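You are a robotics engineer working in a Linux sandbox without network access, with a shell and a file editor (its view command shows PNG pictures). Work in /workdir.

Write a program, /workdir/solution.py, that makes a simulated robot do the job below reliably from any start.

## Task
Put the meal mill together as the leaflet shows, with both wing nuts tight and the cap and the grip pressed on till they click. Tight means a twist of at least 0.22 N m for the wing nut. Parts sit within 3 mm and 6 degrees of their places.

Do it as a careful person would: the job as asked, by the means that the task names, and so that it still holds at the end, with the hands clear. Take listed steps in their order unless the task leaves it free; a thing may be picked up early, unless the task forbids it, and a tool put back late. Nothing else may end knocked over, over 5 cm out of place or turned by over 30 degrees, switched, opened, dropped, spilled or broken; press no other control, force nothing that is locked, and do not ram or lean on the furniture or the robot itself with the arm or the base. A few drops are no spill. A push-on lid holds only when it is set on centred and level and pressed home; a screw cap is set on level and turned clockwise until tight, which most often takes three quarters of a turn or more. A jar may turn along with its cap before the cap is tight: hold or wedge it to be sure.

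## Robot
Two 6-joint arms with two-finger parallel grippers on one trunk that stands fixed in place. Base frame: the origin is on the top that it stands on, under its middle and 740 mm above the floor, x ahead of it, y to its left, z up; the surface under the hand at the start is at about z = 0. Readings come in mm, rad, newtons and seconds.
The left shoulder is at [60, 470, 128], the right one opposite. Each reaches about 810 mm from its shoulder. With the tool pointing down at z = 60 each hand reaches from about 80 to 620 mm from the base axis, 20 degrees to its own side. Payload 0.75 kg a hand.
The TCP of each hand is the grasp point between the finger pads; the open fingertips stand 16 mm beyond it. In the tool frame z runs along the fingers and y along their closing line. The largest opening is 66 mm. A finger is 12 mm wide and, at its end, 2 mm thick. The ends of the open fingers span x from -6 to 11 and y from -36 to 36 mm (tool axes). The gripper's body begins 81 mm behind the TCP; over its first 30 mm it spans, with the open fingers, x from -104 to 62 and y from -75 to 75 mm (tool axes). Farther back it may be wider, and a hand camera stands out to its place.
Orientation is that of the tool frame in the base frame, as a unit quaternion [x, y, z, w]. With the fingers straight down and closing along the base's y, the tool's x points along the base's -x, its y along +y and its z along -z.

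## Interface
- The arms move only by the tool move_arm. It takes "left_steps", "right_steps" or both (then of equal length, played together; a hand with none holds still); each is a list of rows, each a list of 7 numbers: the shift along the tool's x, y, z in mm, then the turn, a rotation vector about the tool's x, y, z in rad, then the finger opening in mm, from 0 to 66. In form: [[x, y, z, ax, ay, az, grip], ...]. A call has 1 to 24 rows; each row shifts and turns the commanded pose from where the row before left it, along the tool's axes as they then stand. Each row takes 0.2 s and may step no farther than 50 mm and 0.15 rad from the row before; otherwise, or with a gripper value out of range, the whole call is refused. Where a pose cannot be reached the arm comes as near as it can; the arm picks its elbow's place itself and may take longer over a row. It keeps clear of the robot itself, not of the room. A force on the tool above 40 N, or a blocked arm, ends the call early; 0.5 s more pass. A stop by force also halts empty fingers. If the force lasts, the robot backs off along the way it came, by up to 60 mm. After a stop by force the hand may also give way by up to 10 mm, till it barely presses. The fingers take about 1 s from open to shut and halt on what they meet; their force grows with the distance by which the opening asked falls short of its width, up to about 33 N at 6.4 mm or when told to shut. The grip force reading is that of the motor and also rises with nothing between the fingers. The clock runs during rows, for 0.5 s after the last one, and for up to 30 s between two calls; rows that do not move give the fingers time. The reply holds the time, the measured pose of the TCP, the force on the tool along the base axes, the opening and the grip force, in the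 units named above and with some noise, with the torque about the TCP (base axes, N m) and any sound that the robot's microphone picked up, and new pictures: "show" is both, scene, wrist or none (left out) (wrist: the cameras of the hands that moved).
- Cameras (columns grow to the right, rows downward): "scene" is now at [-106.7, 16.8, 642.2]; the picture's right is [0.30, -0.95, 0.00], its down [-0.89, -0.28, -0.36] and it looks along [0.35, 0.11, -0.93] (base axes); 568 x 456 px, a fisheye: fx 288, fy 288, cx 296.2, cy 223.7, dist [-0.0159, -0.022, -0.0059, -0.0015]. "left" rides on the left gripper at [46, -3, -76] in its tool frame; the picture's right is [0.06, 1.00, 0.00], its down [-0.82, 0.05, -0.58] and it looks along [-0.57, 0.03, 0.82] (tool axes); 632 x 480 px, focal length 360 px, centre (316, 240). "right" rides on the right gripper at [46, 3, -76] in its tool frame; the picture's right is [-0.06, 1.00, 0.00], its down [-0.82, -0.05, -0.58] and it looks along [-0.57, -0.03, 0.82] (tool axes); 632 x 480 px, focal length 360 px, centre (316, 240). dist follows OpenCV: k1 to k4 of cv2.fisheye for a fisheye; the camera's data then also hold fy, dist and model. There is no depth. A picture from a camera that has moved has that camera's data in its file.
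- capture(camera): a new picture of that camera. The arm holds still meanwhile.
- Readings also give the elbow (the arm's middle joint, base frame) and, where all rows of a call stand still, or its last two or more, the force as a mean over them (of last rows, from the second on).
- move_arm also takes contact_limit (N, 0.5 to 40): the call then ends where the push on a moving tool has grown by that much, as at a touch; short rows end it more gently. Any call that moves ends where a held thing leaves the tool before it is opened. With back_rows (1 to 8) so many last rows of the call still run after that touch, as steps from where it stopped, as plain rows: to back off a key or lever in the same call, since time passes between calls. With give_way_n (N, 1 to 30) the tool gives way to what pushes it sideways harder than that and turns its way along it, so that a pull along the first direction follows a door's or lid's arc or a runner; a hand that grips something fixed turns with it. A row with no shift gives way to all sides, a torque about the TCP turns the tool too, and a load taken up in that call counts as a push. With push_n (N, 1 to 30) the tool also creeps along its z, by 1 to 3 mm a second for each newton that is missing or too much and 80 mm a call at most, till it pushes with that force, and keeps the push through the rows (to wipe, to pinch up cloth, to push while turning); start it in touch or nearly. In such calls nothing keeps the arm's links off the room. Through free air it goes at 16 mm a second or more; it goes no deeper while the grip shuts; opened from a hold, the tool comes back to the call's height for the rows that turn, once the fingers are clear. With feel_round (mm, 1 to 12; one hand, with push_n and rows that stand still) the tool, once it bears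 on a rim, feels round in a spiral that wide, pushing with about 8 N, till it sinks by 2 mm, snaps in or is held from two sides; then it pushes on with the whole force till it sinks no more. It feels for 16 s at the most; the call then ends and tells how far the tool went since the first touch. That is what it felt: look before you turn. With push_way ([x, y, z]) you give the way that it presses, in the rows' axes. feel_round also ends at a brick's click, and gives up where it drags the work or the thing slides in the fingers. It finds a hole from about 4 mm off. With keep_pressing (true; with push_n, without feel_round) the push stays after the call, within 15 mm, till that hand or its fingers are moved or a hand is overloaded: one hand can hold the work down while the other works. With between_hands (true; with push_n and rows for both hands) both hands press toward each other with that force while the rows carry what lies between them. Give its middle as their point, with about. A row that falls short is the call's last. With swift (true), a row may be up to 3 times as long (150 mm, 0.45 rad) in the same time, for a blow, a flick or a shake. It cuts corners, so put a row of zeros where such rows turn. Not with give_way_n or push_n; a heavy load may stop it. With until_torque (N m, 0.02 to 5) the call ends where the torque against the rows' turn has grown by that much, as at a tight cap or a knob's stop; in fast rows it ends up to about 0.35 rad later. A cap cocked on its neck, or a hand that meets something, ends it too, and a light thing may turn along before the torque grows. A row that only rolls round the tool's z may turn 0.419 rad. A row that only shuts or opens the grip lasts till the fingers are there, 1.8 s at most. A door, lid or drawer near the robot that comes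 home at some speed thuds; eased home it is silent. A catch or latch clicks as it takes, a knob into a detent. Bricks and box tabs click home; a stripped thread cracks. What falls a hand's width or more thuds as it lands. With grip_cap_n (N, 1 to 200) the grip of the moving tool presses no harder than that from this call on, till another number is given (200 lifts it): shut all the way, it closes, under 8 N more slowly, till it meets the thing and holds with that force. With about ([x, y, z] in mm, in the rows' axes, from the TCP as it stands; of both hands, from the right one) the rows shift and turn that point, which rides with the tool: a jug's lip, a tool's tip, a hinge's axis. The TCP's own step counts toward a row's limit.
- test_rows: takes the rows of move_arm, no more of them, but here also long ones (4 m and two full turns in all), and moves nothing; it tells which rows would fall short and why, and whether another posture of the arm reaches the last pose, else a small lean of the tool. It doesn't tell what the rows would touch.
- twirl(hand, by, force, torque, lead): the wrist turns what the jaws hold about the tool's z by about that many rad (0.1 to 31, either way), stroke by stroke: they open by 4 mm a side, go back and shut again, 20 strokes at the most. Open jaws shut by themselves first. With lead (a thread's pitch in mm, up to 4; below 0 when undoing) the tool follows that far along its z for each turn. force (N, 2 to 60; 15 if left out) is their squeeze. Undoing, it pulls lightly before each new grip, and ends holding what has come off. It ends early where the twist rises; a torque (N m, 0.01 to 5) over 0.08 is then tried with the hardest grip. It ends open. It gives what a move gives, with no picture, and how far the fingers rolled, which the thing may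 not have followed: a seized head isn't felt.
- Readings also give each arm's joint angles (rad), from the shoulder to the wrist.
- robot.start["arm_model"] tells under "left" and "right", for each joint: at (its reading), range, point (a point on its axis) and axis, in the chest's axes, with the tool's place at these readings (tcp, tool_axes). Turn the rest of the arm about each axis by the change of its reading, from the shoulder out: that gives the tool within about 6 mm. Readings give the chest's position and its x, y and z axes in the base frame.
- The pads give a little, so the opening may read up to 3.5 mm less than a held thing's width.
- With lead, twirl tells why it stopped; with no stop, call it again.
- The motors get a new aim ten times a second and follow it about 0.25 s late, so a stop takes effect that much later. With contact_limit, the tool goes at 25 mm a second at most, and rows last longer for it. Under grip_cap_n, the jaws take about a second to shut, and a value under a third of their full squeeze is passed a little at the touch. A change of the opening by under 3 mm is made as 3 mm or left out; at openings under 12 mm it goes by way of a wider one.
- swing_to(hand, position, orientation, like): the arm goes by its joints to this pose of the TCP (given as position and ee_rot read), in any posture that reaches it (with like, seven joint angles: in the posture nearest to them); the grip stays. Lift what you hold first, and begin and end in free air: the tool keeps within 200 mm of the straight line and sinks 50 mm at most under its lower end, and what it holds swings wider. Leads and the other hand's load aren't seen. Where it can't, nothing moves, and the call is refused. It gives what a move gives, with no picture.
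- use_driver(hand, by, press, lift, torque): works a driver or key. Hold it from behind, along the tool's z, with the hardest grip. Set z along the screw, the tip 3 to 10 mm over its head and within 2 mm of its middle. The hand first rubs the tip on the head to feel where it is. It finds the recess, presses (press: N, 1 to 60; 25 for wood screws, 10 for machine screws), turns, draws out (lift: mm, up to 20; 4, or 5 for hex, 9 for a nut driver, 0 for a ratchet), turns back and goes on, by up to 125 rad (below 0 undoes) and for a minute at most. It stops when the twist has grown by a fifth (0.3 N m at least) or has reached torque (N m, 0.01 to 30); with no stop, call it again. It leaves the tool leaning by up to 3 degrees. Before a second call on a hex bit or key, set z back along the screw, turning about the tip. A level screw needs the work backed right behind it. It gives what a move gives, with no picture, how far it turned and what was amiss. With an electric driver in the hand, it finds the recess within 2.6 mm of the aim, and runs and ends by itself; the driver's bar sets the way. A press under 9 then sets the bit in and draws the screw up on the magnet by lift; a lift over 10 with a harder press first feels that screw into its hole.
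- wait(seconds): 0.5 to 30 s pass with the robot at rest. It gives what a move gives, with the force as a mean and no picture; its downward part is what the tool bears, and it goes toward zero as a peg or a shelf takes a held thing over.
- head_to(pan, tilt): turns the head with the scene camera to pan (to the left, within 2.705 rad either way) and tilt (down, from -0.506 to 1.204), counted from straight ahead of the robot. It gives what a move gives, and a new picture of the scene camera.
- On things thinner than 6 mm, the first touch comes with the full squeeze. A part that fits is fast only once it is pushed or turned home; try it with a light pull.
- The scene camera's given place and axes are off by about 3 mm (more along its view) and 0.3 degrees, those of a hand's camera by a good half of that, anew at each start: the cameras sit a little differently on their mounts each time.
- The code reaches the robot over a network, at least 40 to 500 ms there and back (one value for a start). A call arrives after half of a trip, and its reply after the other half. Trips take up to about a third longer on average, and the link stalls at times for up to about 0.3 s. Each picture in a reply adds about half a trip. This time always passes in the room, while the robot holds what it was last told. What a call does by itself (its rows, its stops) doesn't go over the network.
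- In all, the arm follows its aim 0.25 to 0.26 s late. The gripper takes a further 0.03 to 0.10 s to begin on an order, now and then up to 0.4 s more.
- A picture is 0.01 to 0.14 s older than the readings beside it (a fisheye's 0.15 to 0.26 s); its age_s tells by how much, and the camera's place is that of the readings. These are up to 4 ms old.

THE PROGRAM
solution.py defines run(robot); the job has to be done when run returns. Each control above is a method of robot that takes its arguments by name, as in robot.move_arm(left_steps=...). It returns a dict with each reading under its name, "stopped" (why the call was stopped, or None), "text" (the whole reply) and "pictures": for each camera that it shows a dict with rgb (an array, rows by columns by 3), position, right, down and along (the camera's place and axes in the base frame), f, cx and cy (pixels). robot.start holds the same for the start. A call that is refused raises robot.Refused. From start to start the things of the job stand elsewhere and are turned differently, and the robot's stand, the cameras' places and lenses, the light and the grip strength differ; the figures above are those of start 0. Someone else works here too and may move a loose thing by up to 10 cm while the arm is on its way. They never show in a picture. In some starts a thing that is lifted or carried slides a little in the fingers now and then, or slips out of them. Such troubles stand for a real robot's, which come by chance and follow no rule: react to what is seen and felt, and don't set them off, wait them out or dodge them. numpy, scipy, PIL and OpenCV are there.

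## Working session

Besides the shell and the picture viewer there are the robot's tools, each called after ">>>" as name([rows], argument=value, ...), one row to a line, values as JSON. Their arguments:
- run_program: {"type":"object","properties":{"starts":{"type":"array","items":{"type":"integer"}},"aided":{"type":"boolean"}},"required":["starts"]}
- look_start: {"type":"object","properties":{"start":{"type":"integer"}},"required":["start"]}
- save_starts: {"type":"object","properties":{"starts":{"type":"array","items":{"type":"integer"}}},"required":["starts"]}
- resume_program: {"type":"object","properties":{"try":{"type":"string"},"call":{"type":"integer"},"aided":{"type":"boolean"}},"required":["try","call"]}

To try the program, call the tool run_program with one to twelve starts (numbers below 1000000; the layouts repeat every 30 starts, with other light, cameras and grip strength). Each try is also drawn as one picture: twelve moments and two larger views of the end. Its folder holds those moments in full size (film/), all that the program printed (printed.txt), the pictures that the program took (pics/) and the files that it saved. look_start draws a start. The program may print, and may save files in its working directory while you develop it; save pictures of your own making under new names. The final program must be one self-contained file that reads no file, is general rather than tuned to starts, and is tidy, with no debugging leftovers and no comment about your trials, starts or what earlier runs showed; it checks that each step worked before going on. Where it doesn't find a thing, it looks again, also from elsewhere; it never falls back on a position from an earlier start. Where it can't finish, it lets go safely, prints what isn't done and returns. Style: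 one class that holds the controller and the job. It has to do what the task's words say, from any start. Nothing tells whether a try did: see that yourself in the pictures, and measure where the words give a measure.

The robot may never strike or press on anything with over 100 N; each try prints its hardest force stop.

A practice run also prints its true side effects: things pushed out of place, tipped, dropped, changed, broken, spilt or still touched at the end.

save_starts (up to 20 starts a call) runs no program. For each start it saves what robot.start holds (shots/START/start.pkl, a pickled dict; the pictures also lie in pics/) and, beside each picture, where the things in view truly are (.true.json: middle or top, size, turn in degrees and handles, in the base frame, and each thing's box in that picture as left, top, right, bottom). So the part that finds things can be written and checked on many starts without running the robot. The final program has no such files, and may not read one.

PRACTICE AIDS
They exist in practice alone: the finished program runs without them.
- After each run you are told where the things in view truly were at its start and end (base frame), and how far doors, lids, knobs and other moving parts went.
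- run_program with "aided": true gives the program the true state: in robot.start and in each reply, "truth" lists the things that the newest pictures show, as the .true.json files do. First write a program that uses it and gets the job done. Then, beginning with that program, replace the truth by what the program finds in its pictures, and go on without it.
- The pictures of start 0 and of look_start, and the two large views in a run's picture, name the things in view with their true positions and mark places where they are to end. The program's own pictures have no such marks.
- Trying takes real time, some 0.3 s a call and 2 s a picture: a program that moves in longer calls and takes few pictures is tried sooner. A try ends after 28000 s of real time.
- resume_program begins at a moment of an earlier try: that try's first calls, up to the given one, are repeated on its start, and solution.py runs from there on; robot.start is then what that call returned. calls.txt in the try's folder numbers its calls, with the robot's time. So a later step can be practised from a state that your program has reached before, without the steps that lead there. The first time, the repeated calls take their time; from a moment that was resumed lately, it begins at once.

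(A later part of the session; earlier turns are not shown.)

View /workdir/view/a.png

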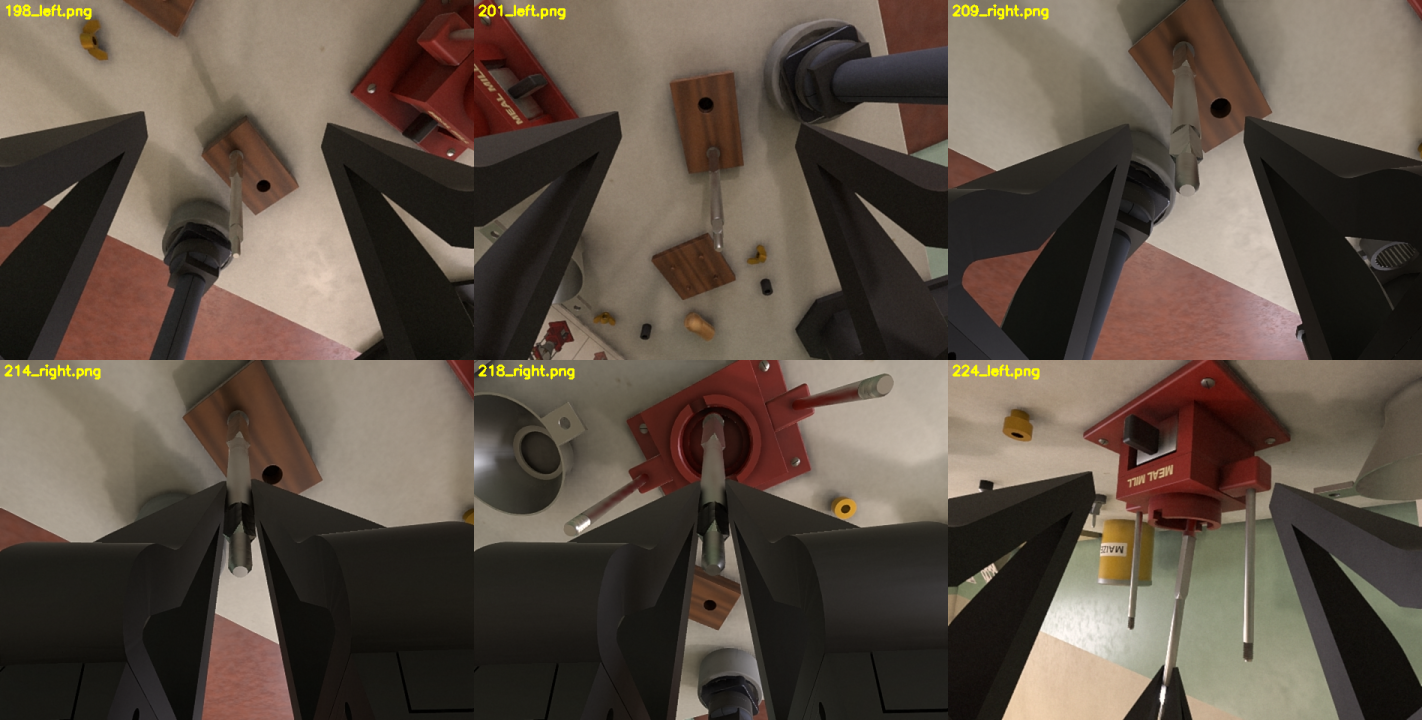

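View /workdir/view/b.png

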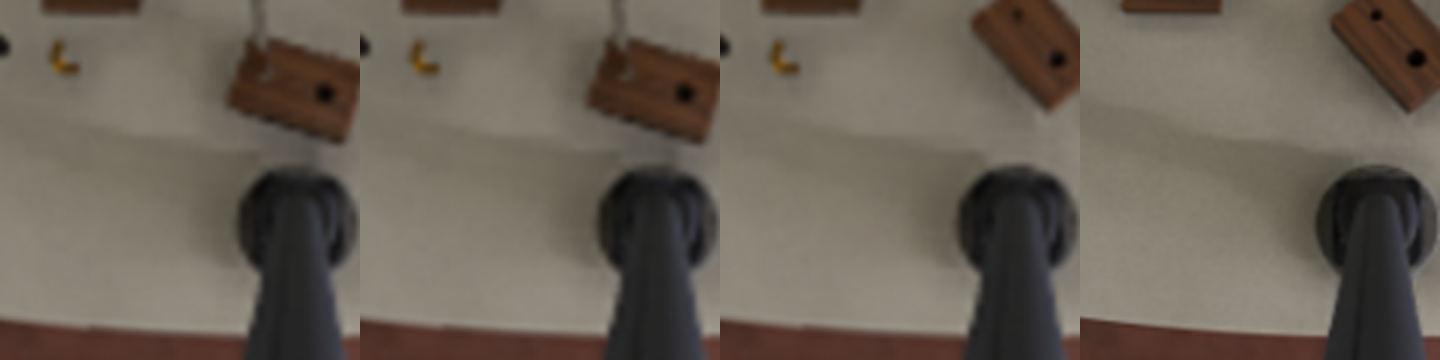

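```bash
cd /workdir; grep -n "    def " src/g_work.py | head -100; grep -n "shaft" src/g_work.py | head -40; sed -n 172,186p runs/045_start201/calls.txt
```

```text
4:    def track(self, hand):
16:    def check_hold(self, hand):
26:    def side_views(self, hand, target, count):
32:        def cost_of(rays):
43:    def seated_parts(self, *without):
46:    def turning_parts(self):
51:    def move_turning(self, pose):
58:    def right_turning(self):
66:    def fit_turning(self, views, group, screens):
84:    def register(self, views, focus, thing):
105:    def sight(self, hand, focus, thing=None, sides=2):
139:    def grasp(self, thing, hand, grip):
161:    def pick(self, thing, move):
194:    def release(self, hand, grip):
200:    def lower(self, move, place):
213:    def set_down(self, move, place):
221:    def put_away(self, move):
232:    def shove(self, thing):
256:    def before_seat(self, step, move, distance):
263:    def tool_for(self, step, move, distance):
266:    def ahead(self, step, move):
270:    def advance(self, step, move, distance, stride):
279:    def wiggle(self, step, move, radius):
289:    def astray(self, step, move):
294:    def has_room(self, step, move):
302:    def aim_at(self, step, move, gate):
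321:    def lead_shaft(self):
326:    def pass_gate(self, step, move, gate):
352:    def seat_error(self, step, move, thing, sides):
370:    def recover(self, thing):
382:    def insert(self, step, move):
432:    def stand_over(self, thing, base, spot, opening, tip=None):
462:    def stand_back(self, hand):
466:    def rolled(self, hand):
470:    def roll(self, hand, angle, pace=0.14, ease=0.0, **options):
481:    def twist(self, hand):
485:    def find_wings(self, hand, nut):
499:    def note_turn(self, nut, turn):
504:    def stroke(self, hand, last):
517:    def screw(self, nut, most):
550:    def fasten(self, nut):
558:    def push_home(self, hand, point, way, travel):
581:    def press(self, step, thing):
594:    def crank_error(self):
599:    def square_crank(self):
625:    def check_pan(self):
647:    def is_gone(self, thing):
661:    def check_spacers(self):
675:    def fetch(self, step):
689:    def handle(self, thing, step=None, depth=0):
717:    def make_room(self):
729:    def fit_part(self, step):
747:    def prepare(self):
758:    def clear_hands(self):
766:    def run(self):
47:        """What can turn and lean on the mill: the shaft, or later the crank, and then what rides on it."""
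48:        names = ('crank', 'grip') if self.is_seated('crank') else ('shaft', 'cone burr', 'worm', 'setting ring')
59:        """Takes the shaft to stand in the middle of its bearing and of the bridge, and the crank to hang on it."""
79:            hops = hops_for(KINDS['shaft'], *((3 + i, size * leans[i]) for size in (1.5, 0.7) for i in (0, 1)))
188:        if thing.name != 'shaft' and thing.fit < 0.48 + 0.12 * (slid > 7) - 0.07 * self.doubts[thing.name]:
260:            pose = shift(*(placed(self.named('shaft').pose, (0, 0, 196)) - self.mill.pose[:3, 3])[:2]) @ pose
309:                self.lead_shaft()
321:    def lead_shaft(self):
322:        """Takes it that the part which is threaded on the loose shaft leads it upright."""
346:                    self.lead_shaft()
172 454.7 s move_arm
173 456.8 s move_arm
174 456.9 s capture
175 458.4 s move_arm
176 459.9 s move_arm
177 461.6 s move_arm
178 463.4 s move_arm
179 463.6 s capture
180 469.8 s move_arm
181 470.6 s move_arm
182 472.3 s move_arm
183 472.4 s capture
184 479.7 s move_arm
185 479.9 s capture
186 485.8 s move_arm
```

```bash
cd /workdir; ls src tools; wc -l src/*; cat tools/harness.py; cat cfg.json
```

```text
src:
a_geo.py
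b_models.py
b_parts.py
c_see.py
d_job.py
e_look.py
f_plan.py
g_work.py

tools:
__pycache__
build.py
cal1.py
cal2.py
cal3.py
cal4.py
cal5.py
cal6.py
cal7.py
calls.py
camerr.py
chk1.py
chk2.py
ck.py
cmp.py
col.py
crop.py
cstat.py
dev.py
devjob.py
df.py
df2.py
df3.py
df4.py
dimfit.py
ed.py
ex_v.py
find_test.py
fing.py
fmap.py
foot2.py
foot_test.py
fork.py
fric.py
fric2.py
fshow.py
harness.py
hist.py
insp_test.py
ishow.py
kfit.py
kin_test.py
last.py
leads.py
lg.sh
mill0.py
mill1.py
mill2.py
mill3.py
mill4.py
mock.py
mont.py
nut.py
parts0.py
parts1.py
pics.py
plan_test.py
probe163.py
ramp.py
ramp2.py
rcmp.py
rep.py
replay.py
rshow.py
serr.py
shove_test.py
show.py
sight_test.py
sstat.py
steal.py
stiff.py
t1.py
tab.py
there.py
v1.py
   262 src/a_geo.py
    68 src/b_models.py
   143 src/b_parts.py
   433 src/c_see.py
   330 src/d_job.py
   401 src/e_look.py
   194 src/f_plan.py
   785 src/g_work.py
  2616 total
import sys,os
os.environ["OMP_NUM_THREADS"]=os.environ["OPENBLAS_NUM_THREADS"]="1"
sys.path[:0]=['/workdir','/workdir/tools']
from devjob import *
class Dev(Logged,Assembler): pass
def run(robot):
    cfg=json.load(open('/workdir/cfg.json'));first=0
    if cfg.get('raw'): return exec(open('/workdir/'+cfg['raw']).read(),{**globals(),'robot':robot})
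    if cfg.get('restore'): a=Dev.__new__(Dev);a.robot=robot
    else: a=Dev(robot)
    a.setup()
    try:
        if cfg.get('restore'):
            a.restore(glob.glob('/workdir/runs/%s*'%cfg['restore'])[0]+'/ck_%s.pkl'%cfg.get('ck',cfg['first']));first=cfg['first']
        else:
            a.tag='prepare';a.prepare();a.check_truth();a.checkpoint('found');a.tag='room';cfg.get('no_room') or a.make_room()
        if cfg.get('pre'): exec(open('/workdir/'+cfg['pre']).read(),{**globals(),'a':a})
        for i,st in list(enumerate(STAGES))[first:cfg.get('last',99)]:
            if i in cfg.get('skip',()): continue
            a.checkpoint(i);a.tag=st.name;a.say('STAGE',i,st.name);a.robot.limit=a.robot.n+(600 if i in(10,11) else 400)
            if str(i) in cfg.get('hooks',{}): exec(open('/workdir/'+cfg['hooks'][str(i)]).read(),{**globals(),'a':a})
            try: a.fit_part(st)
            except Exception as e:
                import traceback;a.say('FAILED',i,st.name,e if type(e) is RuntimeError else 'CRASH '+traceback.format_exc()[-1200:])
                if not (cfg.get('go_on') and sum(t.seated for t in a.things)>i+1): break
        else:
            a.checkpoint(cfg.get('last',99))
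            if 'last' not in cfg:
                a.robot.limit=a.robot.n+200;a.tag='square';a.say('STAGE square');a.square_crank();a.say('ALL DONE')
        a.robot.limit=a.robot.n+200
        if cfg.get('post'): exec(open('/workdir/'+cfg['post']).read(),{**globals(),'a':a})
        a.clear_hands()
    except Exception:
        import traceback;a.say('CRASH',traceback.format_exc()[-1200:])
    finally:
        a.checkpoint('end')
{"skip":[0,1,2,3,4,5,6,7,8,9],"last":12,"no_room":1,"go_on":1}
```

```bash
cd /workdir; sed -n 1,260p src/g_work.py
```

```text
    # ---------------------------------------------------------------------- handling

    def track(self, hand):
        """Finds, in a picture by the hand's own camera, how its load lies in the fingers. Returns the view."""
        arm, tool, view = self.arms[hand], self.pose_at(hand), self.look(hand)
        load, sigma, pinch = arm.load, (1.5, 0.5, 1.5, 0.02, 0.06, 0.03), tool @ PINCH
        load.pose = tool @ arm.held
        screens = [joined(self.seated_parts())]
        improve([view], load, sigma, pinch, hops_for(load.kind, (0, 2.5), (2, 2.5), (4, 0.1)), screens)
        if load.fit < 0.6:
            find_slid([view], load, pinch, sigma, screens)
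        arm.held = inv(tool) @ load.pose
        return view

    def check_hold(self, hand):
        """Looks how far the load has shifted in the fingers and, if that is much, notes its new place."""
        arm = self.arms[hand]
        held, kind = arm.held, arm.load.kind
        self.track(hand)
        moved = norm(placed(arm.held, kind.cloud) - placed(held, kind.cloud), axis=1).mean()
        self.report('   hold moved %.1f' % moved, arm.load, self.pose_at(hand) @ held)
        if moved < 2 + kind.radius / 50:
            arm.held, arm.load.pose = held, self.pose_at(hand) @ held

    def side_views(self, hand, target, count):
        """Pictures of the work by the other hand, from sides well apart and clear of this hand's later poses."""
        arm, views = self.arms[hand], []
        own = unit(target - (self.pose_at(hand) @ arm.lens)[:3, 3])
        keep_off = [self.arm_cloud(hand, q) for q in self.joints_for(hand, np.array(arm.later)) if joint_room(q) > -0.5]

        def cost_of(rays):
            alike = sum((unit(rays[:, :2]) @ unit(view.pose[:2, 2])) ** 2 for view in views)
            return (4 * alike + (unit(rays) @ own) ** 2 + norm(rays, axis=1) / 150 + abs(unit(rays)[:, 2])
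                    + self.random.uniform(0, 0.15, len(rays)))

        for _ in range(count):
            if self.face(OTHER[hand], target, 22, (180, 220, 270, 330), (8, 18, 30, 42), cost_of, keep_off, 90):
                views.append(self.look(OTHER[hand]))
                views[-1].other_tool = self.pose_at(hand)
        return views

    def seated_parts(self, *without):
        return [thing for thing in self.things if thing.seated and not any(thing is other for other in without)]

    def turning_parts(self):
        """What can turn and lean on the mill: the shaft, or later the crank, and then what rides on it."""
        names = ('crank', 'grip') if self.is_seated('crank') else ('shaft', 'cone burr', 'worm', 'setting ring')
        return [thing for name in names for thing in self.all_named(name) if thing.seated]

    def move_turning(self, pose):
        """Notes a new pose of the first turning part, for those on it too."""
        parts = self.turning_parts()
        change = pose @ inv(parts[0].pose)
        for part in parts:
            part.pose = change @ part.pose

    def right_turning(self):
        """Takes the shaft to stand in the middle of its bearing and of the bridge, and the crank to hang on it."""
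        for first in self.turning_parts()[:1]:
            foot = self.mill.pose @ STAGES[1].seat
            x, y, z = placed(inv(foot), self.named('bridge').pose[:3, 3]) if self.is_seated('bridge') else (0, 0, 1)
            pose = foot @ nudge([0, 0, 0, -y / z, x / z, 0]) @ rz(heading_of(inv(foot) @ first.pose))
            self.move_turning(pose @ CRANK_STAGE.seat @ DROOP if first.name == 'crank' else pose)

    def fit_turning(self, views, group, screens):
        """Fits the turning parts, joined as a group, to the views. Returns the freedom that they have."""
        if self.is_seated('crank'):
            pivot, sigma, kind = group.pose, (0.5, 0.5, 0.7, 0.03, 0.03, 0.1), KINDS['crank']
            hub = shift(*pivot[:3, 3])
            group.pose = max(hub @ rz(np.arange(-0.9, 0.91, 0.03)) @ inv(hub) @ pivot,
                             key=lambda pose: match(views, kind, pose, 5))
            pivot, hops = group.pose, hops_for(kind, (3, 0.04), (4, 0.03), (5, 0.025))
        else:
            lean = 0.004 if self.is_seated('bush') else 0.03
            headings = [np.arctan2(*view.pose[1::-1, 2]) for view in views[1:] or views]
            leans = (lean, lean if abs(np.sin(headings[0] - headings[-1])) > 0.4 else 0.0007)
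            pivot, sigma = shift(*placed(group.pose, (0, 0, 15))) @ rz(headings[0]), (0.1, 0.1, 0.5, *leans, 0.1)
            hops = hops_for(KINDS['shaft'], *((3 + i, size * leans[i]) for size in (1.5, 0.7) for i in (0, 1)))
        freedom = loose(group, sigma, pivot)
        improve(views, group, sigma, pivot, hops, screens)
        return freedom

    def register(self, views, focus, thing):
        """Fits the cameras and the turning parts to pictures of the mill near a point.

        Returns the seated parts other than thing, joined in groups.
        """
        self.right_turning()
        turning = self.turning_parts()
        screens = [thing] * all(thing is not part for part in turning)
        groups = [joined(self.seated_parts(thing, *turning))]
        groups += [joined([part for part in turning if part is not thing])] if turning else []
        freedoms = [loose(view, (1, 1, 1, 0.004, 0.004, 0.004), shift(*focus)) for view in views]
        refine(views, groups[:1], freedoms, (6, 4, 3, 2), [*groups[1:], thing], focus)
        if turning:
            freedoms.append(self.fit_turning(views, groups[1], [groups[0], *screens]))
        freedoms = [loose(free.item, free.sigma, free.pivot, free.pivot @ free.rest) for free in freedoms]
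        refine(views, groups, freedoms, (9, 6, 4, 3, 2), screens, focus)
        if turning:
            self.move_turning(groups[1].pose)
            turning[0].fit = groups[1].fit
        return groups

    def sight(self, hand, focus, thing=None, sides=2):
        """Finds the true poses of the tool and of a thing, from pictures of the mill near a point.

        The thing is the hand's load, or else a part that is given. Returns the views.
        """
        arm, laden = self.arms[hand], thing is None
        arm.trim = np.eye(4)
        if laden:
            thing, sigma, own = arm.load, (2, 2, 2, 0.03, 0.03, 0.02), self.track(hand)
        else:
            sigma = (3, 3, 0.3, 0.003, 0.003, 0.02) if thing.name == 'pan' else (1, 1, 3, 0.02, 0.02, 0.1)
            own = self.look(hand)
        read, views = self.pose_at(hand), [own, *self.side_views(hand, focus, sides)]
        groups = self.register(views, focus, thing)
        if laden:
            # The hand creeps while the other one moves, so all is taken back to the time of the first picture.
            for view in views[1:]:
                view.pose = read @ inv(view.other_tool) @ view.pose
            thing.pose = own.pose @ inv(arm.lens) @ arm.held
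            offset = best_offset(views[1:], thing, groups)
            thing.pose, own.pose = offset @ thing.pose, offset @ own.pose
        free = loose(thing, sigma, shift(*middle_of(thing)))
        improve(views, thing, sigma, free.pivot, hops_for(thing.kind, (0, 2.5), (1, 2.5), (2, 2.5)), groups)
        tool = own.pose @ inv(arm.lens)
        if laden and thing.fit < 0.5 and find_slid(views[::-1], thing, tool @ PINCH, sigma, groups):
            arm.held, free = inv(tool) @ thing.pose, loose(thing, sigma, shift(*middle_of(thing)))
        freedoms = [loose(own, (1.5, 1.5, 1.5, 0.004, 0.004, 0.004), shift(*focus)),
                    loose(thing, sigma, free.pivot, free.pivot @ free.rest)]
        refine(views, [*groups, thing], freedoms, (9, 6, 4, 3, 2, 2), focus=focus)
        arm.trim = inv(read) @ (thing.pose @ inv(arm.held) if laden else own.pose @ inv(arm.lens))
        if laden:
            thing.pose = self.pose_at(hand) @ arm.held
        return views

    def grasp(self, thing, hand, grip):
        """Closes the hand, which stands before a part, on it. Returns whether it holds it."""
        arm, goal = self.arms[hand], thing.pose @ grip.pose
        self.straight(hand, goal @ shift(z=-12), 7)
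        self.straight(hand, goal, 4)
        if self.error_from(hand, goal, goal[:3, 2]) > 1.5:
            self.settle(hand, goal, goal[:3, 2], tolerance=1.2, tries=2)
        if grip.dip:
            self.open_to(hand, grip.width + 7)
            self.straight(hand, goal @ shift(z=grip.dip), 1.5, touching=True, onward=True)
            self.follow(hand, [arm.joints], touching=True)
        self.report('grasp', Record(pose=self.pose_at(hand)), goal)
        self.open_to(hand, 0)
        if abs(arm.opening + 1.5 - grip.width) > 3 + grip.width / 8:
            self.report('bad width %.1f' % arm.opening, thing, thing.pose)
            self.release(hand, grip)
            return False
        arm.held = inv(self.pose_at(hand)) @ thing.pose
        arm.held[1, 3] = inv(grip.pose)[1, 3]
        arm.load, arm.width = thing, arm.opening
        return True

    def pick(self, thing, move):
        """Takes a part up from where it rests. Returns whether the hand holds it."""
        hand, grip = move.hand, move.grip
        thing.pose = thing.pose @ move.turn
        self.park(OTHER[hand])
        poses = [thing.pose @ grip.pose @ shift(z=-back) for back in (0, 20, 32, grip.run_up)]
        openings = np.minimum(grip.width + np.array([32, 22, 14]), FULL_OPENING)
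        gaps = [min(7, self.least_gap(hand, poses, self.fixtures([thing]), opening)) for opening in openings]
        self.open_to(hand, next(opening for opening, room in zip(openings, gaps) if room > gaps[-1] - 0.3))
        if not self.travel(hand, self.joints_for(hand, poses[-1])):
            return False
        self.straight(hand, poses[2])
        view, before = self.look(hand), thing.pose
        locate([view], thing, [before], 4, (1.5, 1.5, 0.7, 0.004, 0.004, 0.03), level=False)
        self.report('pre-grasp', thing, before)
        if thing.score < 0.25:
            thing.pose = before
            self.straight(hand, poses[-1])
            return False
        move.origin = thing.pose
        if not self.grasp(thing, hand, grip):
            return False
        self.straight(hand, shift(z=35) @ self.pose_at(hand), 6)
        before = thing.pose
        self.track(hand)
        self.report('in hand', thing, before)
        slid = norm(middle_of(thing) - placed(before, thing.kind.middle))
        if thing.name != 'shaft' and thing.fit < 0.48 + 0.12 * (slid > 7) - 0.07 * self.doubts[thing.name]:
            self.doubts[thing.name] += 1
            self.lower(move, move.origin)
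            return False
        return True

    def release(self, hand, grip):
        """Lets go and backs away."""
        self.arms[hand].load = None
        self.open_to(hand, grip.width + 9)
        self.straight(hand, self.pose_at(hand) @ shift(z=15 - grip.run_up))

    def lower(self, move, place):
        """Lowers the load, which is over a resting pose, till it touches down, and lets go of it."""
        hand, arm = move.hand, self.arms[move.hand]
        thing, goal, usual = arm.load, place @ inv(arm.held), place @ move.grip.pose
        if thing.fit < 0.5 or not self.least_gap(hand, [shift(z=2) @ goal], self.fixtures([thing]), arm.width):
            lowest = [placed(pose, thing.kind.mesh.corners)[:, 2].min() for pose in (place, usual @ arm.held)]
            goal = shift(z=np.clip(lowest[0] - lowest[1], 0, 15)) @ usual
        self.straight(hand, shift(z=10) @ goal, 7)
        self.straight(hand, shift(z=-0.5) @ goal, 3, touching=True)
        self.report('set down', thing, place)
        self.release(hand, move.grip)
        thing.pose = place

    def set_down(self, move, place):
        """Carries the load to a resting pose and leaves it there. Returns whether it got there."""
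        if not self.travel(move.hand, self.joints_for(move.hand, shift(z=40) @ place @ move.grip.pose)):
            return False
        self.track(move.hand)
        self.lower(move, place)
        return True

    def put_away(self, move):
        """Sets the load down at a free spot, or else where it came from."""
        hand, thing, grip = move.hand, self.arms[move.hand].load, move.grip
        turns, points = rz(np.arange(thing.kind.order) * 2 * pi / thing.kind.order), self.fixtures([thing])
        places = np.concatenate([[move.origin], *(place @ turns for place in self.free_places(thing))])
        costs = self.first_costs(hand, (places @ grip.pose)[None], [grip], (0, 0, 40))[0] + (places[:, 2, 2] < 0.9)
        chosen = (places[i] for i in np.argsort(costs)[:200] if i and costs[i] < np.inf
                  and self.table_cost(hand, thing.kind, places[i], grip, points) < 1)
        if not any(self.set_down(move, place) for place in (*islice(chosen, 3), move.origin)):
            raise RuntimeError(f'there is no way to put the {thing.name} down')

    def shove(self, thing):
        """Pushes a small part that no grip can take a little way over the table, to where there is more room."""
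        points, own = self.fixtures([thing]), placed(thing.pose, thing.kind.cloud).astype(np.float32)
        middle, level = middle_of(thing), own[:, 2].min()
        near = cKDTree(points[abs(points[:, 2] - level - 44) < 40, :2])
        ways = sorted(circle(1, 0, 36), key=lambda way: -sum(near.query((own + far * way)[:, :2])[0].min()
                                                             for far in (15, 40)))
        for way, hand, lean, roll in product(ways, SIDE, (0, -16, 16, -32, 32), (0, -45, 45, 90)):
            x, y, _ = middle - (((middle - own) @ way).max() + 12) * way
            spots = np.array([-60 * DOWN, 0 * way, 50 * way]) + (x, y, level + 6.5)
            headings = np.arctan2(*(spots - SHOULDER[hand]).T[1::-1])
            poses = shift(*spots.T) @ pointing(headings, radians(lean)) @ rz(radians(roll)) @ shift(-3, 0, -16)
            if self.least_gap(hand, poses[:2], np.r_[points, own], 8) and self.least_gap(hand, poses[2:], points, 8):
                self.park(OTHER[hand])
                self.open_to(hand, 8)
                if self.travel(hand, self.joints_for(hand, poses[0])):
                    self.straight(hand, poses[1], 6)
                    self.straight(hand, poses[2], 2, touching=True)
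                    self.straight(hand, shift(*(-6 * way - 50 * DOWN)) @ self.pose_at(hand), 6)
                    thing.pose = shift(*(40 * way)) @ thing.pose
                return

    # ----------------------------------------------------------------------- fitting

    def before_seat(self, step, move, distance):
        """The pose of a part on its way, so far before its seat."""
        pose = self.seat_of(step) @ shift(*(-distance * step.seat[:3, :3].T @ step.way)) @ move.goal
        if step.name == 'bridge' and distance > 40:
            pose = shift(*(placed(self.named('shaft').pose, (0, 0, 196)) - self.mill.pose[:3, 3])[:2]) @ pose
```

```bash
cd /workdir; cat src/d_job.py
```

```text
# --------------------------------------------------------------------------- the job

DOWN = np.array([0.0, 0.0, -1.0])
ROOM_HIGH = np.array([395.0, 740.0, 2000.0])
WORK_AREA = np.array(list(product(range(-320, 321, 40), range(-500, 501, 40), [10])), float)
SHELVES = {'mill': (74, 84, 8.0), 'block': (35, 55, 26.0), 'board': (50, 50, 12.0), 'rest': (28, 51, 12.0)}
KEEP_OUT_RADIUS, KEEP_OUT_TOP = 120.0, 93.0
SLACK = 1.0
BRIDGE_TOP = 194.7
THREAD_PITCH = 1.25
SNUG_TURN = 5.75 * 2 * pi
FORK_PLAY = 0.73
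ROLL_RANGE = 2.8
DROOP = shift(12) @ ry(radians(6.5)) @ shift(-12)


def stage(name, base, seat, gates, entry=None, way=DOWN, drop=2.0, order=None, nose=(0, 0, 0), click=0.0, slew=0.0,
          beyond=0.0, rest=np.eye(4)):
    """One part's place in the frame of its base, and the way in.

    Gates are the distances before the seat at which its nose has to find a close fit, and
    entry is where it is still clear of everything. Where it sticks, it is turned to and fro
    by slew. It may be let go drop mm before the seat, or is led against a stop by aiming
    beyond it, or has to be pressed for its last click mm. Once let go, it moves by rest.
    """
    return Record(name=name, base=base, seat=seat, gates=gates, entry=entry or gates[0] + 24, way=np.array(way),
                  drop=drop, order=order or KINDS[name].order, nose=nose, click=click, slew=slew, beyond=beyond,
                  rest=rest)


STAGES = [
    stage('pan', 'mill', shift(-18.5, 0, 8.5) @ rz(-pi / 2), (89,), 104, (1.0, 0, 0), 0, nose=(0, 45, 34), beyond=6),
    stage('shaft', 'mill', shift(z=52), (22,), 57, nose=(0, 0, 38)),
    stage('cone burr', 'shaft', shift(z=28), (168, 138, 68), drop=20, slew=0.2),
    stage('worm', 'shaft', shift(z=62), (134, 104, 34), drop=12, slew=0.2),
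    stage('ring burr', 'mill', shift(z=80) @ rz(pi / 2), (15,), 195, drop=6, slew=0.06),
    stage('hopper', 'mill', shift(z=99), (50, 10), 176, nose=(0, 0, 66), slew=0.02),
    stage('spacer', 'mill', shift(0, POST, 164.7), (43.5,)),
    stage('spacer', 'mill', shift(0, -POST, 164.7), (43.5,)),
    stage('bridge', 'mill', shift(z=184.7), (63.5, 23.5), slew=0.02),
    stage('bush', 'shaft', shift(z=132.7), (63.5, 33.5, 10)),
    stage('wing nut', 'mill', shift(0, POST, 202.5), (5.5,), 30, drop=0.5, order=ROUND, beyond=2.5),
    stage('wing nut', 'mill', shift(0, -POST, 202.5), (5.5,), 30, drop=0.5, order=ROUND, beyond=2.5),
    stage('setting ring', 'shaft', shift(z=154.7), (41.5, 11.5)),
    stage('crank', 'shaft', shift(z=168.7), (27.5, 14.5), order=4, slew=0.14, rest=DROOP),
    stage('grip', 'crank', shift(CRANK_ARM, 0, 14), (31,), drop=0, click=5),
    stage('cap', 'shaft', shift(z=184), (12,), drop=0, click=4),
]
CRANK_STAGE = STAGES[-3]


def is_tight(twists):
    """Whether the twists read in small steps, in N m, show a tight nut. Some 0.1 N m is the wrist's friction."""
    return max(twists, default=0) > 0.5 or sum(twist > 0.38 for twist in twists) > 16


class Assembler:
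    """Controls both arms and does the job."""

    def __init__(self, robot):
        self.robot = robot
        self.random = np.random.default_rng(0)
        self.things = []
        self.sightings = []
        self.misses = []
        self.failures = []
        self.doubts = Counter()
        self.clicked = False
        self.jolted = False
        self.table_colour = {}
        self.mill = None
        self.floor = 215.0
        self.arms = {}
        for hand in SIDE:
            read = reading_pose(robot.start, hand)
            lens = inv(read) @ camera_pose(robot.start['pictures'][hand])
            self.arms[hand] = Record(
                given_lens=lens, lens=lens, base=np.eye(4), offsets=np.zeros(6), mount=np.eye(4), trim=np.eye(4),
                aim=read, trust=0, joints=backward(hand, read), goal=None, stance=None, later=[],
                way=np.zeros(6), lag=np.zeros(6), borne=np.zeros(6), view=None, move=None,
                order=FULL_OPENING, opening=robot.start[hand + '_opening'], load=None, held=None, width=0.0,
                rest=backward(hand, shift(250, -450 * SIDE[hand], 330) @ pointing(0.3 * SIDE[hand], 0)))

    # ------------------------------------------------------------------------ moving

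    def pose_at(self, hand, joints=None):
        """The true pose of the tool at these joint readings, or at the present ones."""
        arm = self.arms[hand]
        joints = arm.joints if joints is None else joints
        return arm.base @ forward(hand, joints + arm.offsets) @ arm.mount @ arm.trim

    def joints_for(self, hand, pose):
        arm = self.arms[hand]
        return backward(hand, inv(arm.base) @ pose @ inv(arm.mount @ arm.trim)) - arm.offsets

    def listen(self, reply):
        heard = reply.get('heard') or ''
        self.clicked |= 'click' in heard or 'snap' in heard
        self.jolted |= 'thud' in heard
        return reply

    def note(self, reply):
        """Takes in the readings of a reply."""
        self.reply = self.listen(reply)
        for hand, arm in self.arms.items():
            joints = backward(hand, reading_pose(reply, hand))
            arm.joints = np.where(np.isnan(joints), arm.joints, joints)
            arm.opening = reply[hand + '_opening']
            if arm.load is not None:
                arm.load.pose = self.pose_at(hand) @ arm.held

    def send(self, hand, aims, **options):
        """Commands a row for each aim. Returns whether all of them were carried out."""
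        arm, poses = self.arms[hand], [self.arms[hand].aim]
        for aim in aims:
            step = step_of(inv(poses[-1]) @ aim)
            poses += list(between(poses[-1], aim, int(max(norm(step[:3]) / 49, norm(step[3:]) / 0.148)) + 1))
        for first in range(0, len(poses) - 1, 24):
            batch = np.array(poses[first:first + 25])
            rows = [[*step, float(arm.order)] for step in step_of(inv(batch[:-1]) @ batch[1:]).tolist()]
            reply = self.robot.move_arm(**{hand + '_steps': rows}, **options)
            self.note(reply)
            short = reply['stopped'] or 'as far as the arm can' in reply['text']
            arm.aim, arm.trust = batch[-1], 0 if short else arm.trust - len(rows)
            if reply['stopped']:
                # From a stop till its next swing, the robot makes up for the arm's sag by itself.
                arm.aim, arm.borne = reading_pose(reply, hand), arm.borne + arm.lag
                arm.lag, arm.way = np.zeros((2, 6))
            if arm.load is not None and ('left the tool' in reply['text'] or arm.opening < arm.width / 2 - 2):
                name, arm.load = arm.load.name, None
                raise InterruptedError(f'the {name} has slipped out of the {hand} hand')
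            if short:
                return False
        return True

    def regain(self, hand):
        """Makes the arm's commanded pose a known one, by a swing to where it stands.

        It is trusted for some hundred rows, in which their small errors add up.
        """
        arm = self.arms[hand]
        lag = np.clip(arm.lag + arm.borne, -0.015, 0.015)
        joints = np.clip(arm.joints + lag, JOINT_LOW - JOINT_SPARE, JOINT_HIGH + JOINT_SPARE)
        aim = forward(hand, joints)
        with suppress(self.robot.Refused):
            self.note(self.robot.swing_to(hand=hand, position=aim[:3, 3].tolist(),
                                          orientation=Rotation.from_matrix(aim[:3, :3]).as_quat().tolist(),
                                          like=np.insert(joints, 2, 0).tolist()))
            arm.aim, arm.trust, arm.lag = aim, 500, lag
            arm.borne, arm.way = np.zeros((2, 6))

    def follow(self, hand, path, touching=False, onward=False, **options):
        """Leads the joints along a path, allowing for their sag and for their friction.

        An onward path begins where the last one was to end, so a push is kept up.
        """
        arm, aims = self.arms[hand], []
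        last, run = arm.goal if onward else arm.joints, np.zeros(6)
        for joints in path:
            change, last = joints - last, joints
            arm.way = np.clip(arm.way + change / 0.002, -1, 1)
            run = np.where(run * change < 0, 0, run) + change
            aims.append(joints + arm.lag + JOINT_FRICTION * arm.way)
        aims = np.clip(aims, JOINT_LOW - JOINT_SPARE - 0.02, JOINT_HIGH + JOINT_SPARE)
        done = self.send(hand, forward(hand, aims), **options)
        arm.goal = last if done else arm.joints
        if done and not touching:
            arm.lag = np.clip(arm.lag + 0.8 * (abs(run) > 0.005) * (last - arm.joints), -0.05, 0.05)
        return done

    def straight(self, hand, pose, pace=10.0, **options):
        """Moves the tool along a straight line, by about pace mm a row."""
        start = self.pose_at(hand, self.arms[hand].goal if options.get('onward') else None)
        step = step_of(inv(start) @ pose)
        count = int(max(norm(step[:3]), 200 * norm(step[3:])) / pace) + 1
        path = self.joints_for(hand, between(start, pose, count))
        path = path[np.cumsum(joint_room(path) < -JOINT_SPARE) == 0]
        return len(path) > 0 and self.follow(hand, path, **options) and len(path) == count

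    def error_from(self, hand, pose, way=DOWN):
        """How far the tool is from a pose; an error along way counts half."""
        error = step_of(inv(pose) @ self.pose_at(hand))
        offset = pose[:3, :3] @ error[:3]
        return max(norm(np.cross(offset, way)), abs(offset @ way) / 2, norm(error[3:]) * 45)

    def settle(self, hand, pose, way=DOWN, back=7.0, tolerance=0.6, tries=5):
        """Brings the tool exactly to a pose, with all joints arriving as if it went on along way."""
        goal = self.joints_for(hand, pose)
        before = self.joints_for(hand, shift(*(-back * way)) @ pose)
        if min(joint_room(goal), joint_room(before)) < -JOINT_SPARE:
            return np.inf
        before -= 0.007 * np.where(goal > before, 1, -1)
        arm, error = self.arms[hand], np.inf
        for _ in range(tries):
            lead, lag, last = int(norm((before - arm.joints) * JOINT_LEVER) / 15) + 2, arm.lag, error
            self.follow(hand, [*np.linspace(arm.joints, before, lead)[1:], before, *np.linspace(before, goal, 6)[1:]])
            error = self.error_from(hand, pose, way)
            if error > max(2.5, 0.8 * last):
                arm.lag = lag
                break
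            if error < tolerance:
                break
        return error

    def open_to(self, hand, opening, **options):
        arm = self.arms[hand]
        arm.order = float(np.clip(opening, 0, FULL_OPENING))
        self.send(hand, [arm.aim] * 2, **options)

    def fixtures(self, without=()):
        """Points on all that stands still."""
        clouds = [placed(t.pose, t.kind.cloud) for t in self.things if not any(t is w for w in without)]
        return np.concatenate([*clouds, FEET_CLOUD]).astype(np.float32)

    def arm_rods(self, hand, joints):
        elbow, wrist, _ = (frame[:3, 3] for frame in links(hand, joints + self.arms[hand].offsets))
        return rod(elbow, wrist, 36), rod(SHOULDER[hand], elbow, 45)

    def arm_cloud(self, hand, joints):
        rods = [loft.reshape(-1, 3) for loft in self.arm_rods(hand, joints)]
        return np.concatenate([placed(self.pose_at(hand, joints), HAND_CLOUD), *rods]).astype(np.float32)

    def arm_mesh(self, hand):
        arm, tool = self.arms[hand], self.pose_at(hand)
        return solid(*(placed(tool, loft) for loft in (*fingers(arm.opening, 1.5), *HAND_BODY)),
                     *(loft[[0, -1]] for loft in self.arm_rods(hand, arm.joints)))

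    def obstacles(self, hand):
        """Points on all that this hand could hit."""
        other = OTHER[hand]
        return np.r_[self.fixtures([self.arms[hand].load]), self.arm_cloud(other, self.arms[other].joints)]

    def clearance(self, hand, joints, points, opening=None, floor=0.0, enough=40.0, laden=True):
        """The least gap between the arm, at these joints, and the points, the table or the walls."""
        arm = self.arms[hand]
        opening = arm.order if opening is None else opening
        elbow, wrist, tool = links(hand, joints + arm.offsets)
        elbow, wrist, tool = elbow[:3, 3], wrist[:3, 3], arm.base @ tool @ arm.mount
        corners = placed(tool, spread(HAND_CORNERS, opening))
        laden = laden and arm.load is not None
        if laden:
            load = box_corners(arm.load.kind.mesh.corners)
            corners = np.r_[corners, placed(tool @ arm.held, load)]
        reach = np.r_[corners, [wrist, elbow]] - self.mill.pose[:3, 3]
        gaps = [enough, corners[:, 2].min() - max(floor, self.floor), (ROOM_HIGH - reach).min()]
        if norm((corners - SHOULDER[hand])[:, :2], axis=1).min() < KEEP_OUT_RADIUS + enough + 25:
            # The robot keeps the hand, as it reads it, out of a cylinder round the arm's foot.
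            skin = placed(forward(hand, joints), spread(HAND_SKIN, opening))
            gaps.append(np.maximum(norm((skin - SHOULDER[hand])[:, :2], axis=1) - KEEP_OUT_RADIUS,
                                   skin[:, 2] - KEEP_OUT_TOP).min())
        near = within(points, corners.min(0) - enough, corners.max(0) + enough)
        if laden:
            inside = placed(inv(tool @ arm.held), near)
            gaps.append(np.maximum(load.min(0) - inside, inside - load.max(0)).max(1).min(initial=enough))
        near = ((near - tool[:3, 3]) @ tool[:3, :3]).astype(np.float32)
        gaps.append(gap(within(near, (-107 - enough, -999, -999), (68 + enough, 999, enough - 64)), BODY_PLANES) - 2)
        near[:, 1] = abs(near[:, 1]) - opening / 2
        gaps.append(gap(within(near, np.array([-27, 0, -75]) - enough, np.array([27, 24, 16]) + enough), FINGER_PLANES))
        for start, end, radius in ((wrist, elbow, 40), (elbow, 0.6 * elbow + 0.4 * SHOULDER[hand], 44)):
            near = within(points, np.minimum(start, end) - radius - enough, np.maximum(start, end) + radius + enough)
            near = near - start
            share = np.clip(near @ (end - start) / norm(end - start) ** 2, 0, 1)
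            gaps.append(norm(near - share[:, None] * (end - start), axis=1).min(initial=99) - radius)
        return min(gaps)

    def route(self, hand, goal, margin):
        """Joint positions by which the arm gets to goal without touching anything, if there are any."""
        arm, points = self.arms[hand], self.obstacles(hand)
        ends = np.array([arm.joints, goal])
        end_gaps = np.array([self.clearance(hand, q, points, enough=margin + 3) for q in ends])
        end_spots = forward(hand, ends)[:, :3, 3]

        def free(joints):
            away = norm(end_spots - forward(hand, joints)[:3, 3], axis=1)
            need = min(margin, (end_gaps - 3 + 0.12 * away).min())
            return self.clearance(hand, joints, points, enough=margin) >= need

        nodes = [arm.rest]
        for end in ends:
            pose = self.pose_at(hand, end)
            nodes += [self.joints_for(hand, shift(z=rise) @ pose @ shift(z=-back))
                      for rise, back in ((25, 0), (60, 0), (130, 0), (0, 40), (40, 70))]
            nodes += [end - (0, lift, bend, 0, 0, 0)
                      for lift, bend in ((0.15, 0), (0.35, 0), (0.7, 0), (0.6, -0.4), (0.2, 0.5))]
        for extra in (0, 25, 60, 120):
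            mixes = self.random.uniform(size=(extra, 6))
            nodes += list(ends[0] * mixes + ends[1] * (1 - mixes) - (0, 0.4, 0, 0, 0, 0)
                          + self.random.normal(size=(extra, 6)) * 0.35)
            nodes = [q for q in nodes if joint_room(q) > 0 and free(q)]
            graph = np.array([*ends, *nodes])
            lengths = norm((graph[:, None] - graph) * JOINT_LEVER, axis=2) + 30
            tested = set()
            while True:
                total, before = dijkstra(lengths, indices=1, return_predecessors=True)
                if np.isinf(total[0]):
                    break
                chain = [0]
                while chain[-1] != 1:
                    chain.append(before[chain[-1]])
                for a, b in zip(chain, chain[1:]):
                    if (a, b) not in tested:
                        tested.add((a, b))
                        steps = np.linspace(graph[a], graph[b], int(lengths[a, b] / 20) + 2)[1:-1]
                        if not all(free(q) for q in self.random.permutation(steps)):
                            lengths[a, b] = lengths[b, a] = 0
                            break
                else:
                    return list(graph[chain])
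        return []

    def travel(self, hand, goal, margin=25.0):
        """Takes the arm through free air to the joint position goal."""
        if joint_room(goal) < -JOINT_SPARE:
            return False
        if self.arms[hand].trust <= 0:
            self.regain(hand)
        route = self.route(hand, goal, margin) or self.route(hand, goal, margin / 2.5)
        path = []
        for first, last in zip(route, route[1:]):
            count = int(norm((last - first) * JOINT_LEVER) / 32) + 3
            path += [first + (last - first) * (1 - np.cos(pi * (i + 1) / count)) / 2 for i in range(count)]
        self.arms[hand].trim = np.eye(4)
        return bool(path) and self.follow(hand, path)

    def park(self, hand):
        arm = self.arms[hand]
        if abs(arm.joints - arm.rest).max() > 0.1:
            self.travel(hand, arm.rest)
```

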